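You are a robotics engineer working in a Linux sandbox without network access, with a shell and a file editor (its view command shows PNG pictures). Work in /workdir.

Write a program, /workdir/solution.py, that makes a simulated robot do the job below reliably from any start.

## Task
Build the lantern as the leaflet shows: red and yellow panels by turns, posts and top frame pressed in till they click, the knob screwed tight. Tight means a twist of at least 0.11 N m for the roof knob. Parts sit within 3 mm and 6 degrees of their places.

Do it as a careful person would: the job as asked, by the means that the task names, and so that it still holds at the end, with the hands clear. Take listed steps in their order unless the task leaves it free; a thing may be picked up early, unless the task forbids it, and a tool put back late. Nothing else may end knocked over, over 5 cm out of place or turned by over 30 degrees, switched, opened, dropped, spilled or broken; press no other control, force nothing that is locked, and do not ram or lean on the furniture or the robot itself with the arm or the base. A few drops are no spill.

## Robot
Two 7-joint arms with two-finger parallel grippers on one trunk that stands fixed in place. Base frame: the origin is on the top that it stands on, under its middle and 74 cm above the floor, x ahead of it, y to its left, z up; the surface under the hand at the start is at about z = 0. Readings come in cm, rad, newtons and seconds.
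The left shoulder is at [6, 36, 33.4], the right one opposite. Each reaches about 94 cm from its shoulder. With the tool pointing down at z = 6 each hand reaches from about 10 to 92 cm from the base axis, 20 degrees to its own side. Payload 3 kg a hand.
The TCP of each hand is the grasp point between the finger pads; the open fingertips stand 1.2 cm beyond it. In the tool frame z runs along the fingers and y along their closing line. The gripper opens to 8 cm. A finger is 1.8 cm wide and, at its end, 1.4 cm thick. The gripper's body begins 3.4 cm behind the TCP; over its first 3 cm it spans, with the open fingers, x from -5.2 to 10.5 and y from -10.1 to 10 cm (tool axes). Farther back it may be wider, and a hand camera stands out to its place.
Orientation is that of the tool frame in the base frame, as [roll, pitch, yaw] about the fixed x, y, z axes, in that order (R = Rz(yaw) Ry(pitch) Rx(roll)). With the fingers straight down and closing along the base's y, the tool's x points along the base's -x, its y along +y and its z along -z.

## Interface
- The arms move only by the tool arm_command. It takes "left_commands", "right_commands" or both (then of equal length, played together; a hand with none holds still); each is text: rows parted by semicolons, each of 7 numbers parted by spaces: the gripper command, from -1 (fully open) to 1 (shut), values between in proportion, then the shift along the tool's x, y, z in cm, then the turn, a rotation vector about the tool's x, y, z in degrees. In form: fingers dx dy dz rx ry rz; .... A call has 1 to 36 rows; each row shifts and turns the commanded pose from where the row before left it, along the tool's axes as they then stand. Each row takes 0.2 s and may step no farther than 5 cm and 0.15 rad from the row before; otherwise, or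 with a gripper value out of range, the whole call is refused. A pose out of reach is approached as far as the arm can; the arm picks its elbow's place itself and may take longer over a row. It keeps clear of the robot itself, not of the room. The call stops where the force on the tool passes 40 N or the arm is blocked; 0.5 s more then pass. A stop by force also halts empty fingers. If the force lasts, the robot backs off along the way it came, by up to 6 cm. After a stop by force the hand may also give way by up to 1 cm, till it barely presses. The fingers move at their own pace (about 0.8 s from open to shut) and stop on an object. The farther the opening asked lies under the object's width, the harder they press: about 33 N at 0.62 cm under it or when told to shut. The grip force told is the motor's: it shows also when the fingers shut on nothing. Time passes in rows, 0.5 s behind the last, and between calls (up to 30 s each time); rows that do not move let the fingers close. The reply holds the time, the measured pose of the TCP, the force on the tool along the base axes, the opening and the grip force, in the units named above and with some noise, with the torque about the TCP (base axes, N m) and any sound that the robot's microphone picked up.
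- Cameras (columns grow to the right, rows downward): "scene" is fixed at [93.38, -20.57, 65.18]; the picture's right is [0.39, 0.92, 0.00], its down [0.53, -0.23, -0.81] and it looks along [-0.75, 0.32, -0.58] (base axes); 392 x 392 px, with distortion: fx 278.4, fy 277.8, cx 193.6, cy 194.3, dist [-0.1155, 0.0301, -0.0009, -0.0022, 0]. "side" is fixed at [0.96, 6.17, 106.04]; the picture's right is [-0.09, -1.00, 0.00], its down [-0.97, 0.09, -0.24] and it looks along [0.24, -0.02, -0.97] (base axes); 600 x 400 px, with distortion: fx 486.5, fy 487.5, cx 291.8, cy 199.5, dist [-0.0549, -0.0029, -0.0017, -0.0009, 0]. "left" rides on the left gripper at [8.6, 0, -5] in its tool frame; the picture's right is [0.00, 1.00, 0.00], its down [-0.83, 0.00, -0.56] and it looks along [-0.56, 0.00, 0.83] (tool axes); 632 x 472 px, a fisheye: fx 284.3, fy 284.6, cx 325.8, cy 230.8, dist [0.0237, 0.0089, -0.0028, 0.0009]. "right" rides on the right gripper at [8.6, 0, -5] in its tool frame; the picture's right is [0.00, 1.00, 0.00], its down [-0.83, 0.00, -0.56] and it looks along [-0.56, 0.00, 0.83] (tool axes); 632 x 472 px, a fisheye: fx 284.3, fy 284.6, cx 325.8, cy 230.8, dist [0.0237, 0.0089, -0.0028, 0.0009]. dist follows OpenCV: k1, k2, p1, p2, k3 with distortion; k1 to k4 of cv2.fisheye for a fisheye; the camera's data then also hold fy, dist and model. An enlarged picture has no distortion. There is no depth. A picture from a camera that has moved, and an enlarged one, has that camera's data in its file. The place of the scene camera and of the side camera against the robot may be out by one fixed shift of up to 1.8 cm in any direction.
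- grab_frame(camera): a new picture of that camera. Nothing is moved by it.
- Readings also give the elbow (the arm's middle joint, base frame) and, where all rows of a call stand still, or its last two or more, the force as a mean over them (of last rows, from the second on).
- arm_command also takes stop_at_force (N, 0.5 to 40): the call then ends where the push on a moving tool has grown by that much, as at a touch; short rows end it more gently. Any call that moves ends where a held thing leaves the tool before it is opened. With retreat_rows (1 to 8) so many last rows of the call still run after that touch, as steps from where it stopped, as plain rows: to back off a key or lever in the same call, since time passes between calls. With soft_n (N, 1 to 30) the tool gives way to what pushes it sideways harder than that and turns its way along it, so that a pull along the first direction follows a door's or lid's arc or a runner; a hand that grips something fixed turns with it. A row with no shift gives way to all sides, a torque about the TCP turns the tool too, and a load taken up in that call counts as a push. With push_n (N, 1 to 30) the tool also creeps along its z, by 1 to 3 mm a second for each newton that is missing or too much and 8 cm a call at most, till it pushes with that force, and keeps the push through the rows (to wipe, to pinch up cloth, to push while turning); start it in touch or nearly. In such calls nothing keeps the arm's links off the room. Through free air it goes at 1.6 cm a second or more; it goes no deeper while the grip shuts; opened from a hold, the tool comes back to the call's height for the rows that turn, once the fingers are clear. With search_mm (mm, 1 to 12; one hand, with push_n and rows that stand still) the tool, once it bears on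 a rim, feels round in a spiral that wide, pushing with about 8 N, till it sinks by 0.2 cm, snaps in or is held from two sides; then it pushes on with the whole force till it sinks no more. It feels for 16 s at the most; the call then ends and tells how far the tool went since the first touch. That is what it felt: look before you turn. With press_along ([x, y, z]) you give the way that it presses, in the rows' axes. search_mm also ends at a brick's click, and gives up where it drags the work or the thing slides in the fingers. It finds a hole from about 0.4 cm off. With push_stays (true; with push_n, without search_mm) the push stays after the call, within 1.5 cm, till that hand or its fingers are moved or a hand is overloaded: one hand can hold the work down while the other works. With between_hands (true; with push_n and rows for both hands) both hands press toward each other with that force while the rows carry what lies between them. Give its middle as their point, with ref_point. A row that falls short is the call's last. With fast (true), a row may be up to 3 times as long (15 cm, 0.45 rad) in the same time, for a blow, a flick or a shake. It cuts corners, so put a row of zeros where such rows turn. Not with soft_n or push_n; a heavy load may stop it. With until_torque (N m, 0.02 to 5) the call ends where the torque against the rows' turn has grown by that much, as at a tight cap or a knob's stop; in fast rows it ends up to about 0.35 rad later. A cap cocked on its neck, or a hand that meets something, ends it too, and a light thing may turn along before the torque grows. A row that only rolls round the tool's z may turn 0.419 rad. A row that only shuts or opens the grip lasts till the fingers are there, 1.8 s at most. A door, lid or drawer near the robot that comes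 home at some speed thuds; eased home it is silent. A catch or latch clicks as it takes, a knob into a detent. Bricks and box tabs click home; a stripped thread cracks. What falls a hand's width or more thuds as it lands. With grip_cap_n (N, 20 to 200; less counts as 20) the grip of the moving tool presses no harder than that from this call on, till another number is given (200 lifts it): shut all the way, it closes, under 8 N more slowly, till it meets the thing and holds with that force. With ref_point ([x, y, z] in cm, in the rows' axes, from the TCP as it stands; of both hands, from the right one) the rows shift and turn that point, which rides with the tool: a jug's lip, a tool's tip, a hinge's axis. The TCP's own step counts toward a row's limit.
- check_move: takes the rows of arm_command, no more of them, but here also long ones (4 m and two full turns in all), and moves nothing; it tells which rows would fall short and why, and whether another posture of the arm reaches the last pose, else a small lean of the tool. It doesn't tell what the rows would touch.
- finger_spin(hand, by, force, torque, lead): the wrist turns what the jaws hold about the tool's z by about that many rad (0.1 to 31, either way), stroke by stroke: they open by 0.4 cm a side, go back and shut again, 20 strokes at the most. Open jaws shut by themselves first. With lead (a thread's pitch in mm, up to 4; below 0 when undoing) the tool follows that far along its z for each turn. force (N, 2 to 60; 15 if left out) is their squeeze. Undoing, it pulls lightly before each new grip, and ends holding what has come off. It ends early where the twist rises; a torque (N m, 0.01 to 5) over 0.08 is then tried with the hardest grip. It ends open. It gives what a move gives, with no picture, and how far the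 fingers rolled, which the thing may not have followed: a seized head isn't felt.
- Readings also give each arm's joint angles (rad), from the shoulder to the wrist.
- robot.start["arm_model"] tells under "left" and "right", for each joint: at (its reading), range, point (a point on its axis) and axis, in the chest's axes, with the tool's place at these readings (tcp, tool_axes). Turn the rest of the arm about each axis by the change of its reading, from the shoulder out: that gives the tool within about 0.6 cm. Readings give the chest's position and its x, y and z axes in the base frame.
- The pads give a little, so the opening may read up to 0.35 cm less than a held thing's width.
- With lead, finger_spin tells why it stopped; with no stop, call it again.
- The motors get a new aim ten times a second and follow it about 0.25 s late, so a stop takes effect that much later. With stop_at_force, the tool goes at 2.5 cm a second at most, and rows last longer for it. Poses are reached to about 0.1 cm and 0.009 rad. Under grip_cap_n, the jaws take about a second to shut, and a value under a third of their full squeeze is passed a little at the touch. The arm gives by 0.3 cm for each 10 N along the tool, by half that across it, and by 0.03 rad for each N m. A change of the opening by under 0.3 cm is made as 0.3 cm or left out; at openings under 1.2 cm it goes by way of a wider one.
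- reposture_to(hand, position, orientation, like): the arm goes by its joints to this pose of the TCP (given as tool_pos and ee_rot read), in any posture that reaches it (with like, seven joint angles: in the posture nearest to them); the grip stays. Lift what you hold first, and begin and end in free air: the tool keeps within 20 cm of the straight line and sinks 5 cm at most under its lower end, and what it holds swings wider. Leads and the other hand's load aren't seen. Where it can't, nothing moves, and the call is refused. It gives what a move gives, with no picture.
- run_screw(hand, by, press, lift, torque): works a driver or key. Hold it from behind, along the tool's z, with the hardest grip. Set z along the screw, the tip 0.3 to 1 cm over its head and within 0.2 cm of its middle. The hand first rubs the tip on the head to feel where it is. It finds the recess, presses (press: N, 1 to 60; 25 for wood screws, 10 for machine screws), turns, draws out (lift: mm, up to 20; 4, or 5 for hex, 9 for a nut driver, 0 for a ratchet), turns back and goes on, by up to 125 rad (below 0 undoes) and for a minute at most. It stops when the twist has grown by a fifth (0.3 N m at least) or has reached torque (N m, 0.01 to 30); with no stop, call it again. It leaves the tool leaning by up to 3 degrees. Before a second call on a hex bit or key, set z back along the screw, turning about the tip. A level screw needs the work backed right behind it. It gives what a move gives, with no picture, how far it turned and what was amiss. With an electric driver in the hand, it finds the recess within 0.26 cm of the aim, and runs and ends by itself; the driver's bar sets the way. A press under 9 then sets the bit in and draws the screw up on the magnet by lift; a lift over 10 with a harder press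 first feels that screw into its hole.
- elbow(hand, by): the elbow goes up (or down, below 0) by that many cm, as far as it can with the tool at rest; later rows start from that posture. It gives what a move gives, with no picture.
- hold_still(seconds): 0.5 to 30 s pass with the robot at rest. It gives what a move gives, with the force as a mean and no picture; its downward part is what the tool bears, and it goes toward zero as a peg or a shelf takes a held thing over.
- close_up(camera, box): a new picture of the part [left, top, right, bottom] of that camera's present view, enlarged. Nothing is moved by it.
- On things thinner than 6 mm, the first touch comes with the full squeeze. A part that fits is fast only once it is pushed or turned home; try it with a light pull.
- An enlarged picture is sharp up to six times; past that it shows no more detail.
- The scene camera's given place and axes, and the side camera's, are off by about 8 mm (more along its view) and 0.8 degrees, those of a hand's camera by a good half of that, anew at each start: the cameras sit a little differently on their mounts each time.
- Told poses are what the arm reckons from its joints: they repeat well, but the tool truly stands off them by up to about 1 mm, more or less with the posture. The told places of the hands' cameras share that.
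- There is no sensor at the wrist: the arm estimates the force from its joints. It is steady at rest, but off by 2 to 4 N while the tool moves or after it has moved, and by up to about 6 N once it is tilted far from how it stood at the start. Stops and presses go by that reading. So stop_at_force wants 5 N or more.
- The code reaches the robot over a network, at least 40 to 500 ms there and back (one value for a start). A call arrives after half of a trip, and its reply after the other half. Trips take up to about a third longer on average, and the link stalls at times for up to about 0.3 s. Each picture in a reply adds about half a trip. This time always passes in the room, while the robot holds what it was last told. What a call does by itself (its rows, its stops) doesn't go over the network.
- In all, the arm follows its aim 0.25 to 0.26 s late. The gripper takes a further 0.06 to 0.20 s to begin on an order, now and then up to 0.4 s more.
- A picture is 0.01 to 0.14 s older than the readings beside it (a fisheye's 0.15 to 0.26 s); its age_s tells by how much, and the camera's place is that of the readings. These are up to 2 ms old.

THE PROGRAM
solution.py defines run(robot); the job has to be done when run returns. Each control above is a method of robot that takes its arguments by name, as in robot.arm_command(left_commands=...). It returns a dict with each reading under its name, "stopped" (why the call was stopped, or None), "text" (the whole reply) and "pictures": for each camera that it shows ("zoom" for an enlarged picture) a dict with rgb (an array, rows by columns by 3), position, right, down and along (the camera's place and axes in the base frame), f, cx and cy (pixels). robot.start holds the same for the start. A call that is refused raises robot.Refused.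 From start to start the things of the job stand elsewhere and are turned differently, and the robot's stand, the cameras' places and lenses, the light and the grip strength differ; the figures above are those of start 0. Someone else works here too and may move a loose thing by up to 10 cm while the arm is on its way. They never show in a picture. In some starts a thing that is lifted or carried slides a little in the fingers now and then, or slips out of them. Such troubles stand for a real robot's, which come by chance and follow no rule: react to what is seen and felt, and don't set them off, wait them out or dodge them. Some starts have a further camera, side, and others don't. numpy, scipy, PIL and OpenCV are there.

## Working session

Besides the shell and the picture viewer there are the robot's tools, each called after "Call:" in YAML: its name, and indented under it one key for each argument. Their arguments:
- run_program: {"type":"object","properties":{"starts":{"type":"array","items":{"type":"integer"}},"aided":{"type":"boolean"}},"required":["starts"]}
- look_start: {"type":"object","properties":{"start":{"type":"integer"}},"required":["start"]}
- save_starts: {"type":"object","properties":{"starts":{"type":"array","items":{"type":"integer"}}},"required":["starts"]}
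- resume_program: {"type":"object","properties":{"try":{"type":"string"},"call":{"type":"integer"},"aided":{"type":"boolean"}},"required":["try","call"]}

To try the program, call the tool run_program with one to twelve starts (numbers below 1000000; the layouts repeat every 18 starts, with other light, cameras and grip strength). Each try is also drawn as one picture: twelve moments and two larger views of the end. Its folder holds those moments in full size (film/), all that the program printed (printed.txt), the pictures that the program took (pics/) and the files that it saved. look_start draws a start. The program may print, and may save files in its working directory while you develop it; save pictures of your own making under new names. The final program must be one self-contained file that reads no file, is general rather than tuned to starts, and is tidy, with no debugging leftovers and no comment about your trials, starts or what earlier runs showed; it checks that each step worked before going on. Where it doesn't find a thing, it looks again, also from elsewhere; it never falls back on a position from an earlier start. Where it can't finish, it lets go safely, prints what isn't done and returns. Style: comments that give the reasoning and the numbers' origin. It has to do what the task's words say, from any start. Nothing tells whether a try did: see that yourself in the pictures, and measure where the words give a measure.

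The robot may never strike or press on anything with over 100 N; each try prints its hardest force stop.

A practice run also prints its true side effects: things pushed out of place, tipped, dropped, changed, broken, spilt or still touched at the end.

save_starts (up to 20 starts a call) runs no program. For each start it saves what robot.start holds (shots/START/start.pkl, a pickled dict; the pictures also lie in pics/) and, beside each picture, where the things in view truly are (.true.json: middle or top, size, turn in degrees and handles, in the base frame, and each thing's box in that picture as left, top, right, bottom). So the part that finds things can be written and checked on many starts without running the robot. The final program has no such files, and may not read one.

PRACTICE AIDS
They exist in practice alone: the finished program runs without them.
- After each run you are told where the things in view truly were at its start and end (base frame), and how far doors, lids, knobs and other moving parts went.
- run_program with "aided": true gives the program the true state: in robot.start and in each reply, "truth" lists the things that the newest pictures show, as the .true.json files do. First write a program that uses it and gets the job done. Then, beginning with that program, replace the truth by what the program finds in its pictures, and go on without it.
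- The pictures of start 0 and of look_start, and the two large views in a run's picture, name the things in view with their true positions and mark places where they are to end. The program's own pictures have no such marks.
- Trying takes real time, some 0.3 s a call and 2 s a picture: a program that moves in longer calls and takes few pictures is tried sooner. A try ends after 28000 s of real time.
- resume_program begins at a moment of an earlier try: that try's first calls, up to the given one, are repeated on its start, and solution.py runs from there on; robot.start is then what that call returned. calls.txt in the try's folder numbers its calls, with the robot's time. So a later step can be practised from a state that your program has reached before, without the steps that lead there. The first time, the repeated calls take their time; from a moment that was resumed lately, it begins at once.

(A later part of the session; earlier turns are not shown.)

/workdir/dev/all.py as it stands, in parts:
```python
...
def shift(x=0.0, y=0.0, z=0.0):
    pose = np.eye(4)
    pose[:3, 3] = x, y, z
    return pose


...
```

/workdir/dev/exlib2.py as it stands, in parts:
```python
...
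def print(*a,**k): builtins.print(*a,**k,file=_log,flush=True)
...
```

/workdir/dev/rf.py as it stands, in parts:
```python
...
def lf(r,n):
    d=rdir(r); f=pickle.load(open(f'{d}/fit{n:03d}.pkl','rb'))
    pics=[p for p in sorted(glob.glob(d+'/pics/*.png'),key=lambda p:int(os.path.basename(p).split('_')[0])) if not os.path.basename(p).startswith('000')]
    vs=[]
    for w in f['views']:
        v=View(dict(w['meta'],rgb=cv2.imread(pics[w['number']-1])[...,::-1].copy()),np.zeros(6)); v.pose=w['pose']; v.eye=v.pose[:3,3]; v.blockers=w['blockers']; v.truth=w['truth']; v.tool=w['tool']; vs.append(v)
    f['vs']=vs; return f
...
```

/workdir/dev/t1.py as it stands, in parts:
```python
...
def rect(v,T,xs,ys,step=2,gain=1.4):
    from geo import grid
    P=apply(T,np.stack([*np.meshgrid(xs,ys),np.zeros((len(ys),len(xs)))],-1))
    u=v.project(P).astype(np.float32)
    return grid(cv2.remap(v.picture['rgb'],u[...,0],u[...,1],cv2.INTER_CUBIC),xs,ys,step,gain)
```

```bash
cd /workdir; cat src/2_vision.py; cat dev/rf.py; sed -n 30,40p dev/t1.py
```

```text
# ------------------------------------------------------------------------------------------------
# Pictures, and fitting a part's edges to them
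# ------------------------------------------------------------------------------------------------

class View:
    """One picture of a hand camera, whole (fisheye) or enlarged (pinhole)."""

    def __init__(self, picture, mount):
        self.picture = picture
        # The blur takes out the grain; the offset keeps colour ratios sane in black places.
        self.rgb = cv2.GaussianBlur(picture["rgb"].astype(np.float32), (0, 0), 1.0) + 4
        axes = np.array([picture["right"], picture["down"], picture["along"]]).T
        self.told = shift(*picture["position"])
        self.told[:3, :3] = Rotation.from_matrix(axes).as_matrix()
        self.blockers = NO_BALLS        # parts of the robot that stand in the picture
        self.palm = np.zeros(3)         # the normal of the plane through the eye behind which the palm hides all
        self.remount(mount)

    def remount(self, mount):
        """`mount` is the step from the told to the true camera pose, in the camera's own axes."""
        self.pose = self.told @ nudged(np.eye(4), mount)
        self.eye = self.pose[:3, 3]

    def pixels(self, local):
        """Where points given in the camera's frame show in the picture."""
        p = self.picture
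        if p.get("model") == "fisheye":
            off_axis = np.hypot(local[..., 0], local[..., 1]) + 1e-9
            theta = np.arctan2(off_axis, local[..., 2])
            scale = theta * np.polyval([*p["dist"][::-1], 1], theta ** 2) / off_axis
        else:
            scale = 1 / np.maximum(local[..., 2], 1e-3)
        return np.stack([p["cx"] + p["f"] * local[..., 0] * scale,
                         p["cy"] + p.get("fy", p["f"]) * local[..., 1] * scale], -1)

    def project(self, points):
        return self.pixels((points - self.eye) @ self.pose[:3, :3])

    def inside(self, pixels, border=4):
        size = np.array(self.rgb.shape[1::-1])
        return np.all((pixels > border) & (pixels < size - border), axis=-1)

    def sees(self, points, spheres):
        """Which points are hidden neither by the robot nor by the spheres."""
        return ((points - self.eye) @ self.palm >= 0) & ~hidden(self.eye, points, np.vstack([spheres, self.blockers]))

    def usable(self, pixels):
        """Leaves out a whole picture's black corners and the palm, which fills it from row 410 on."""
        if self.picture.get("model") != "fisheye":
            return self.inside(pixels)
        centre = self.picture["cx"], self.picture["cy"]
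        return self.inside(pixels) & (length(pixels - centre) < 300) & (pixels[..., 1] < 410)


def sample(image, pixels):
    """Interpolated values at a 2-D array of pixels. OpenCV takes at most 32767 rows at a time."""
    return np.concatenate([cv2.remap(image, part, None, cv2.INTER_LINEAR, borderMode=cv2.BORDER_REPLICATE)
                           for part in np.array_split(pixels.astype(np.float32), 1 + len(pixels) // 30000)])


def hidden(eye, points, spheres):
    """Which points lie behind one of the spheres, as seen from the eye."""
    rays, centres = points - eye, spheres[:, :3] - eye
    along = unit(rays) @ centres.T
    missed_by = (centres ** 2).sum(1) - along ** 2
    in_front = (along > 0) & (along < length(rays)[:, None] - spheres[:, 3])
    return (in_front & (missed_by < spheres[:, 3] ** 2)).any(1)


# Points on a model's edges, the edge's direction there, the way across it, and the weights of
# red, green and blue whose sum rises that way.
Edges = namedtuple("Edges", "points along across contrast")

# Weights for the contrasts that occur. Each uses the colour that the inner side lacks the most.
OFF_GOLD = (-0.5, -0.5, 1.0)
OFF_RED = (-1.0, 1.0, 0.0)          # also off the red-brown wood
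OFF_WARM = (-1.0, 0.0, 1.0)
OFF_DARK = (0.4, 0.4, 0.2)
OFF_DARK_RIM = (-0.3, 0.7, 0.3)
ONTO_RED = (1.0, -1.0, 0.0)


def edges(points, along, across, contrast):
    return Edges(points, *(np.broadcast_to(np.asarray(v, float), points.shape)
                           for v in (along, across, contrast)))


def joined(parts):
    return Edges(*(np.vstack(column) for column in zip(*parts)))


def chosen(parts, keep):
    return Edges(*(column[keep] for column in parts))


def moved_edges(pose, parts):
    axes = pose[:3, :3].T
    return Edges(apply(pose, parts.points), parts.along @ axes, parts.across @ axes, parts.contrast)


def ring(radius, height, contrast, count=16):
    out = circle(1, 0, count)
    return edges(circle(radius, height, count), np.cross(UP, out), out, contrast)


def line(start, end, across, contrast, count=8):
    start, end = np.array(start, float), np.array(end, float)
    return edges(np.linspace(start, end, count), unit(end - start), across, contrast)


def sixfold(*parts):
    return joined([moved_edges(turn("z", 60 * k), part) for k in range(6) for part in parts])


def silhouette(profile, eye, contrast, hexagon=False):
    """The outline of a turned solid, or of a hexagonal one with corners on its x axis, as seen from
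    the eye. The profile lists (radius, height) from the bottom up."""
    radii, heights = np.array(profile, float).T
    if hexagon:
        parts = [sixfold(line([0.95 * r, 0.0866 * r, h], [0.55 * r, 0.7794 * r, h], UP, contrast))
                 for r, h in profile]
    else:
        parts = [ring(r, h, contrast, int(np.clip(24 * r, 12, 60))) for r, h in profile if r > 0.1]
        for (r0, h0), (r1, h1) in zip(profile, profile[1:]):
            # A cone's two outline generators are where a plane through the eye touches it.
            cosine = (r0 + (r1 - r0) * (eye[2] - h0) / (h1 - h0)) / (length(eye[:2]) + 1e-9)
            for side in (-1, 1) if abs(cosine) < 1 and h1 - h0 > 0.2 else ():
                around = heading(eye) + side * np.degrees(np.arccos(cosine))
                low, high = circle(r0, h0, 1, around)[0], circle(r1, h1, 1, around)[0]
                parts.append(line(0.9 * low + 0.1 * high, 0.1 * low + 0.9 * high, UP, contrast,
                                  int(np.clip(3 * (h1 - h0), 3, 24))))
    points, along, _, weights = joined(parts)
    sight = unit(points - eye)
    across = unit(np.cross(along, sight))
    depths = np.sinh(np.linspace(-6, 6, 161)) * 0.05      # dense near the edge, out to 10 cm

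    def strikes(side):
        ray = (points + side * across)[:, None] + sight[:, None] * depths[:, None]
        radius = length(ray[..., :2])
        if hexagon:
            radius = (ray @ circle(1 / 0.866, 0, 6, 30).T).max(-1)
        return (radius < np.interp(ray[..., 2], heights, radii, left=-1, right=-1)).any(1)

    # A candidate is on the outline if a ray just to one side strikes the solid and the other misses.
    ahead, behind = strikes(0.03), strikes(-0.03)
    return chosen(Edges(points, along, across * np.where(ahead, -1, 1)[:, None], weights), ahead != behind)


# step: the fitted parameters; doubt: their standard deviations; share: the part of the visible
# model edges that the pictures confirm; count: how many edge points do so.
Fit = namedtuple("Fit", "step doubt share count")

EDGE_MIN = 0.06         # the least relative colour change that counts as an edge; grain gives 0.02
EDGE_NOISE = 3.0        # px; well above the scatter, as model errors are shared by many points


def edge_responses(view, pixels, normals, contrast, reach, signed):
    """How strongly each edge shows at offsets of -reach ... reach px along its normal."""
    offsets = np.arange(-reach - 1.5, reach + 1.51, 0.5)
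    track = pixels[:, None] + offsets[:, None] * normals[:, None]
    beside = (normals[:, ::-1] * [-1, 1])[:, None]
    colours = sum(sample(view.rgb, track + k * beside) for k in (-2, 0, 2))
    # Dividing by the local mean makes the response independent of the light, while a step in it
    # stays symmetric, so that its middle is the edge.
    mean = cv2.blur(colours, (25, 1), borderType=cv2.BORDER_REPLICATE)[:, 3:-3]
    change = ((colours[:, 6:] - colours[:, :-6]) / mean * contrast[:, None]).sum(2)
    return change if signed else np.abs(change)


def best_basin(votes, slopes):
    """The parameters, in sigmas, that put the most edge points on their votes. A population narrows
    in from coarse to fine; half of its steps slide a single edge far while the others stay put."""
    count, rows, centre = slopes.shape[1], np.arange(len(votes)), votes.shape[1] // 2
    slides = unit(slopes @ inverse(np.eye(count) + slopes.T @ slopes))
    elite = np.zeros((1, count))
    for scatter in 1.3 * 0.6 ** np.arange(12):
        slack = 2 * int(max(1.0, 0.3 * scatter * np.median(length(slopes)))) + 1
        widened = cv2.blur(cv2.dilate(votes, np.ones((1, slack))), (slack, 1))
        steps = np.vstack([scatter * RANDOM.normal(size=(600, count)),
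                           1.3 * RANDOM.normal(size=(600, 1)) * RANDOM.choice(slides, 600)])
        tries = np.vstack([elite, RANDOM.choice(elite, len(steps)) + steps])
        columns = np.clip(np.rint(2 * tries @ slopes.T).astype(int) + centre, 0, 2 * centre)
        elite = tries[np.argsort(0.004 * (tries ** 2).sum(1) - widened[rows, columns].mean(1))[:20]]
    return elite[0]


def fit_edges(kind, views, placing, sigma, spheres=NO_BALLS):
    """Fits the parameters of `placing(step, view)`, the kind's pose in the view's camera frame.

    `sigma` tells how far each parameter may be off. A random search over that range finds the
    basin, so that no edge is taken for its neighbour; Gauss-Newton rounds then finish."""
    count = len(sigma)

    def measure(scaled, reach):
        """Per edge point: its responses, and how far (px) one sigma of each parameter moves it."""
        responses, slopes = [], []
        for view in views:
            local = placing(scaled * sigma, view)
            model = kind.outline(inverse(local)[:3, 3])
            seen = view.inside(view.pixels(apply(local, model.points)))
            seen &= view.sees(apply(view.pose @ local, model.points), spheres)
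            if not seen.any():
                continue
            points, along, across, contrast = chosen(model, seen)
            pixels, ahead, outside = (view.pixels(apply(local, points + 0.01 * d))
                                      for d in (0, along, across))
            normals = unit((ahead - pixels)[:, ::-1] * [1, -1])
            normals *= np.sign(((outside - pixels) * normals).sum(1))[:, None]
            probes = np.array([placing((scaled + 0.01 * e) * sigma, view) for e in np.eye(count)])
            slopes.append(((view.pixels(apply(probes, points)) - pixels) * normals).sum(2).T / 0.01)
            responses.append(edge_responses(view, pixels, normals, contrast, reach, kind.signed))
        return (np.vstack(responses), np.vstack(slopes)) if slopes else (None, None)

    scaled, reach = np.zeros(count), 90
    failure = Fit(scaled, sigma, 0.0, 0)
    responses, slopes = measure(scaled, reach)
    if responses is None:
        return failure
    scaled = best_basin(np.clip(responses / (4 * EDGE_MIN) - 0.2, 0, 1).astype(np.float32), slopes)
    for reach in (8, 5, 4, 3):
        responses, slopes = measure(scaled, reach)
        if responses is None:
            return failure
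        offsets = np.arange(-reach, reach + 0.1, 0.5)
        peak = 1 + np.argmax((responses * np.exp(-0.5 * (offsets / reach) ** 2))[:, 1:-1], 1)
        before, top, after = (responses[np.arange(len(peak)), peak + k] for k in (-1, 0, 1))
        found = offsets[peak] + 0.5 * np.clip((before - after) / (2 * (before - 2 * top + after) - 1e-9), -1, 1)
        change = np.zeros(count)
        for _ in range(6):
            error = found - slopes @ change
            weight = (top > EDGE_MIN) / (1 + (error / (0.25 * reach)) ** 2) / EDGE_NOISE ** 2
            normal = slopes.T @ (weight[:, None] * slopes) + np.eye(count)
            change = np.linalg.solve(normal, slopes.T @ (weight * found) - scaled)
        scaled = scaled + change
    good = (top > EDGE_MIN) & (np.abs(error) < 1.5)
    return Fit(scaled * sigma, np.sqrt(np.diag(inverse(normal))) * sigma, good.mean(), int(good.sum()))


def fit_pose(kind, pose, views, sigma, spheres=NO_BALLS, frame=None):
    """The kind's pose near the given one that fits the views best, and the fit itself.

    `sigma` holds for the frame, by default a level one at the part's foot and turned with it. An
    arm's true place is off by up to 0.1 cm with its posture, so each further view may shift by that."""
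    if frame is None:
        frame = shift(*pose[:3, 3]) @ turn("z", heading(pose[:3, 0]))
    within = inverse(frame) @ pose

    def stepped(step):
        return frame @ nudged(np.eye(4), step[:6]) @ within

    def placing(step, view):
        shifts = np.r_[0, 0, 0, step[6:]].reshape(-1, 3)
        return inverse(view.pose) @ shift(*shifts[views.index(view)]) @ stepped(step)

    fit = fit_edges(kind, views, placing, np.r_[sigma, np.full(3 * len(views) - 3, 0.1)], spheres)
    return stepped(fit.step), fit
exec(open('/workdir/dev/t1.py').read())
KINDS={k.name:k for k in (BASE,HOLDER,CANDLE,POST,RED,YELLOW,FRAME,ROOF,KNOB)}
def rdir(r): return glob.glob('/workdir/runs/%03d_*'%r)[0] if isinstance(r,int) else glob.glob('/workdir/runs/'+r)[0]
def lf(r,n):
    d=rdir(r); f=pickle.load(open(f'{d}/fit{n:03d}.pkl','rb'))
    pics=[p for p in sorted(glob.glob(d+'/pics/*.png'),key=lambda p:int(os.path.basename(p).split('_')[0])) if not os.path.basename(p).startswith('000')]
    vs=[]
    for w in f['views']:
        v=View(dict(w['meta'],rgb=cv2.imread(pics[w['number']-1])[...,::-1].copy()),np.zeros(6)); v.pose=w['pose']; v.eye=v.pose[:3,3]; v.blockers=w['blockers']; v.truth=w['truth']; v.tool=w['tool']; vs.append(v)
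    f['vs']=vs; return f
def resid(kind,pose,v,spheres=NO_BALLS,reach=8):
    "per point: local point, residual in cm (outward +), strength"
    m=kind.outline(apply(inverse(pose),v.eye[None])[0]); P=apply(pose,m.points)
    ok=v.inside(v.project(P))&~hidden(v.eye,P,np.vstack([spheres,v.blockers])); m=chosen(m,ok)
    px,ah,ou=(v.project(apply(pose,m.points+.01*d)) for d in (0,m.along,m.across))
    n=unit((ah-px)[:,::-1]*[1,-1]); n*=np.sign(((ou-px)*n).sum(1))[:,None]
    r=edge_responses(v,px,n,m.contrast,reach,kind.signed); k=r.argmax(1)
    sc=v.picture['f']/length(apply(pose,m.points)-v.eye)
    return m.points,(k*.5-reach)/sc,r.max(1),px,n,sc
def show(kind,pose,v,spheres=NO_BALLS,gain=1.3):
    im=np.clip(v.picture['rgb']*gain,0,255).astype(np.uint8); P,e,s,px,n,sc=resid(kind,pose,v,spheres,4)
    for p,ee,ss,k in zip(px,e,s,sc):
        cv2.circle(im,tuple(int(a) for a in p*16),14,(0,255,0) if ss>EDGE_MIN and abs(ee*k)<1.5 else (0,255,255) if ss>EDGE_MIN else (255,0,255),-1,cv2.LINE_AA,4)
    return im
    P=apply(T,np.stack([*np.meshgrid(xs,ys),np.zeros((len(ys),len(xs)))],-1))
    u=v.project(P).astype(np.float32)
    return grid(cv2.remap(v.picture['rgb'],u[...,0],u[...,1],cv2.INTER_CUBIC),xs,ys,step,gain)
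```

```bash
cd /workdir; cat > dev/t12.py <<'E'
exec(open('/workdir/dev/rf.py').read())
f=lf('036_start59',32); v=f['vs'][1]
print([ (o['name'],o['centre']) for o in v.truth if 'panel' in o['name']])
xs=np.arange(34,42,0.01); ys=np.arange(27,34,0.01)
im=rect(v,shift(0,0,2.15),xs,ys,1,2.0)
cv2.imwrite('/workdir/view/a.png',im[...,::-1])
E
python3 dev/t12.py
```

```text
[('fish panel', [28.3, 27.2, 6.1]), ('blossom panel', [37.0, 27.2, 6.1]), ('fish panel', [34.9, 22.4, 2.2]), ('blossom panel', [41.1, 27.1, 6.1]), ('fish panel', [41.0, -15.0, 6.7]), ('blossom panel', [36.2, -6.0, 6.7])]
```

View /workdir/view/a.png

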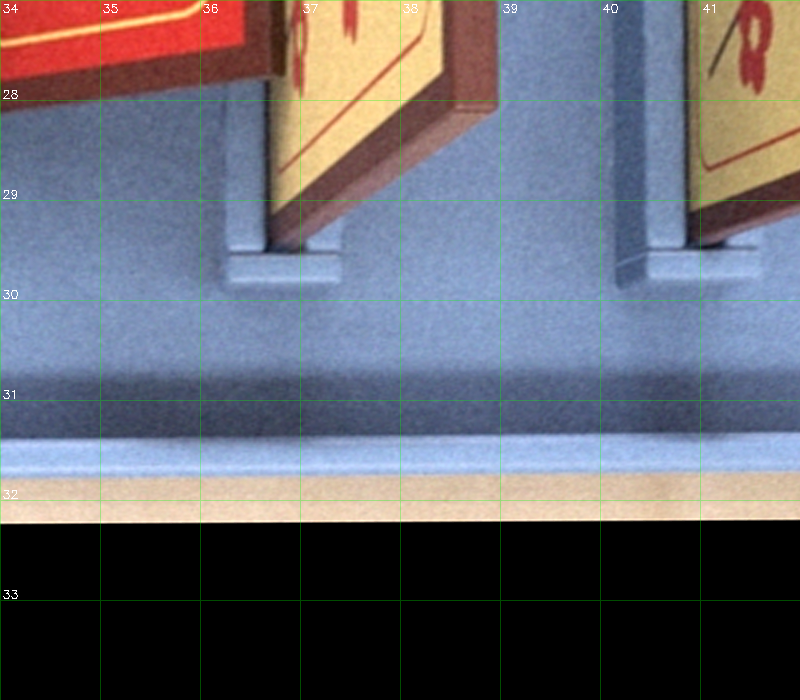

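```bash
cd /workdir; cat > dev/t12.py <<'E'
exec(open('/workdir/dev/rf.py').read())
f=lf('036_start59',32)
xs=np.arange(31,35,0.01); ys=np.arange(23.5,31,0.01)
ims=[rect(v,shift(0,0,z),xs,ys,1,2.0) for z in (2.2,) for v in f['vs']]
f=lf('036_start59',41); ims+=[rect(v,shift(0,0,2.2),xs,ys,1,2.0) for v in f['vs']]
print([v.eye for v in f['vs']])
cv2.imwrite('/workdir/view/a.png',np.hstack(ims)[...,::-1])
E
python3 dev/t12.py
```

```text
[array([30.44 , 15.253, 26.948]), array([35.721, 31.466, 25.646])]
```

View /workdir/view/a.png

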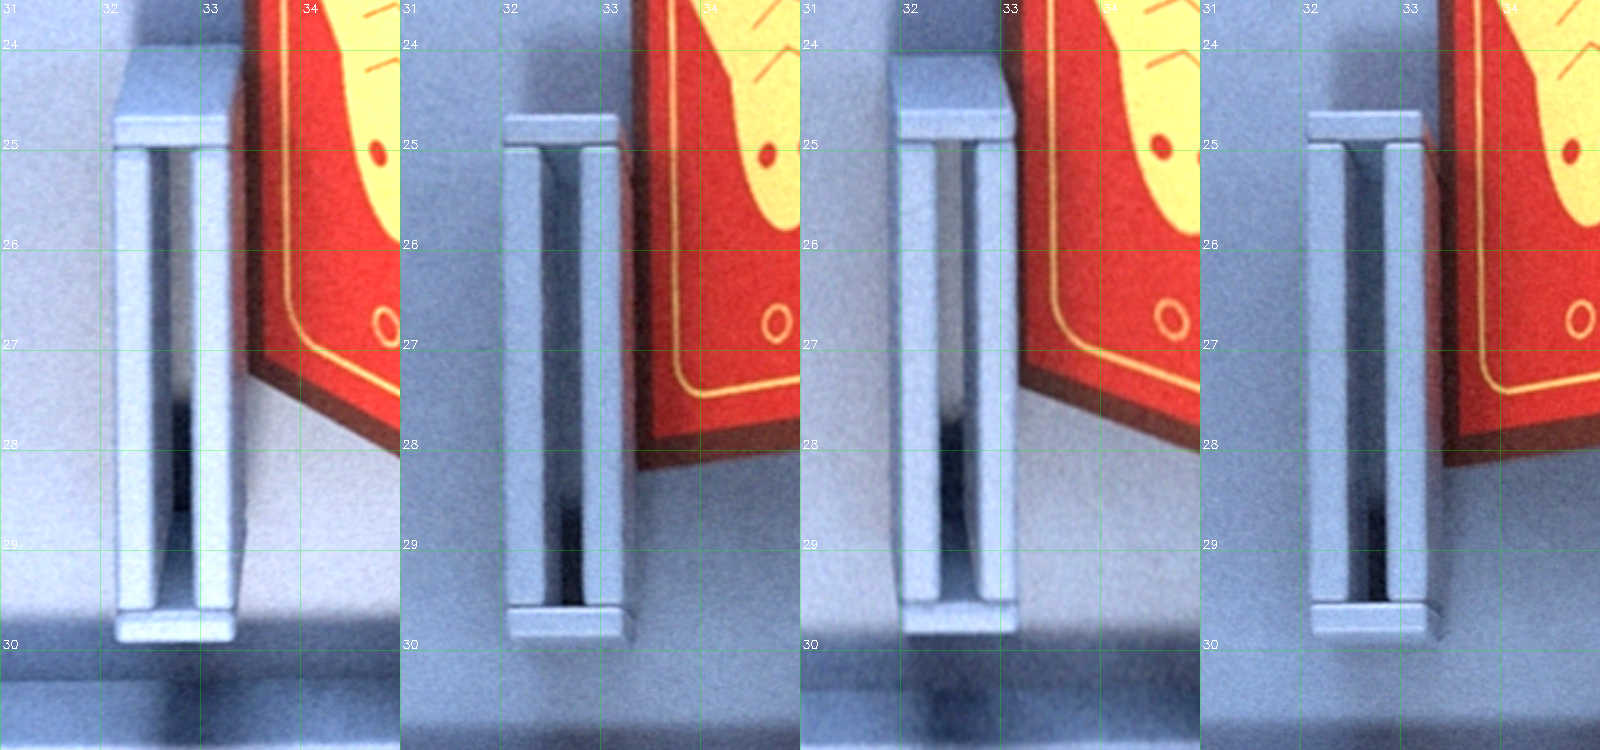

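```bash
cd /workdir; python3 - <<'E'
import cv2,numpy as np
ims=[cv2.imread('runs/037_start108/fit%03d.jpg'%n) for n in (98,103,105)]
a=np.hstack(ims); cv2.imwrite('view/a.png',cv2.resize(a,None,fx=.62,fy=.62,interpolation=cv2.INTER_AREA))
E
sed -n 545,592p runs/037_start108/log.txt | grep -v -E "way\?|twisted|UNTW|settle" | cut -c1-170
```

```text
1144 travel left (36.79 30.27 30.95 t15.0 h-90 y90) [-0.088 -0.002  0.009 -0.005  0.003 -0.004] None via z40
1146 seek red panel (33.36 39.43 2.80 t90.0 h-157 y23) 0.52
1151   fit#114 red panel framed (40.68 40.30 9.55 t34.4 h-0 y-90) step [0.17 0.14 0.19] [-1.7  5.   0.4] share 0.63 n114 dbt [0.07 0.01 0.11]
1151   fit#115 red panel framed (33.92 40.33 -0.51 T33.9 y-90.0) step [0.2  0.14 0.15] [-1.6  4.4  0.6] share 0.55 n105 dbt [0.16 0.01 0.25]
1151   fit#116 red panel framed (40.73 40.30 9.65 t34.3 h-0 y90) step [0.17 0.12 0.13] [-1.4  3.3 -0.6] share 0.63 n116 dbt [0.05 0.01 0.08]
1152   fit#117 red panel framed (34.15 40.32 -0.05 T34.4 y89.8) step [0.43 0.11 0.42] [-1.5  3.4 -0.6] share 0.65 n125 dbt [0.04 0.01 0.1 ]
1152   fit#118 red panel framed (33.79 40.32 -0.74 T33.8 y89.9) step [0.02 0.11 0.07] [-1.8  3.6  2.2] share 0.54 n104 dbt [0.06 0.02 0.1 ]
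1152   fit#119 red panel framed (40.65 40.30 9.48 t34.5 h-0 y90) step [0.09 0.11 0.27] [-1.8  4.3  2.2] share 0.62 n113 dbt [0.09 0.01 0.14]
1152   fit#120 red panel framed (33.98 40.31 -0.35 T34.3 y89.9) step [0.25 0.16 0.21] [-2.7  4.3  0. ] share 0.62 n117 dbt [0.08 0.01 0.13]
1152   fit#121 red panel framed (40.79 40.30 9.67 t34.5 h-0 y90) step [0.23 0.17 0.25] [-2.8  4.5 -0.2] share 0.64 n116 dbt [0.05 0.01 0.08]
1152 identify red panel (34.15 40.32 -0.05 T34.4 y89.8) 0.654 0.845 #121
1158 WAY 21.7 left (39.58 40.31 7.87 t64.4 h-0 y-0) -> (23.74 40.38 10.20 t30.0 h-0 y-0) False 4.4
1159 travel left (43.31 40.29 13.79 t64.4 h-0 y-0) [ 0.01   0.052  0.029  0.002 -0.007 -0.005] None via z40
1161   fit#122 red panel  (34.26 40.31 -0.04 T34.1 y89.9) step [-0.01 -0.11  0.01] [-0.4 -0.   0.1] share 0.90 n57 dbt [0.05 0.03 0.05]
1165 gripped red panel 4.41 [ 0.025 -0.     0.027]
1169 travel left (23.77 40.38 25.21 t30.0 h-0 y-0) [0.041 0.    0.037 0.001 0.004 0.001] None via z26
1171   fit#123 red panel framed (23.69 40.31 15.68 T0.3 y89.5) step [ 0.02 -0.03 -0.14] [-0.   0.4  0.3] share 0.70 n52 dbt [0.07 0.03 0.04]
1188 travel right (12.89 21.45 51.33 t45.0 h-120 y-120) [0.066 0.059 0.077 0.    0.001 0.003] None via z51
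1196   fit#124 red panel framed (23.69 40.32 15.66 T0.3 y89.5) step [-0.   -0.02 -0.13] [-0.   0.5  0.2] share 0.62 n85 dbt [0.07 0.03 0.04]
1196   fit#125 red panel framed (23.56 40.28 16.18 T0.5 y89.2) step [ 0.36 -0.03 -0.53] [0.  0.6 0.6] share 0.88 n122 dbt [0.06 0.02 0.04]
1196   fit#126 red panel framed (23.94 40.46 14.68 T0.8 y90.1) step [-0.05  0.06 -0.76] [ 0.   1.  -0.4] share 0.70 n95 dbt [0.11 0.04 0.1 ]
1207    ! 940 arm_command ['stopped in row 1 (left hand): the force on the tool changed by as much as was asked; the commanded pose now li']
1207  touch 1.618 [0. 0.] [-0.037  0.037] [-0.2  2.   1.9]
1214    ! 945 arm_command ['stopped in row 1 (left hand): the force on the tool changed by as much as was asked; the commanded pose now li']
1214  touch 1.628 [0.   0.13] [ 0.053 -0.003] [0.  0.8 2.5]
1218    ! 948 arm_command ['stopped in row 1 (left hand): the force on the tool changed by as much as was asked; the commanded pose now li']
1218  touch 0.048 [ 0.   -0.13] [-0.027 -0.013] [-2.1  1.6  3.1]
1220 ===== red panel (23.74 40.38 0.60 T0.0 y89.9) 1305.0 call 951
```

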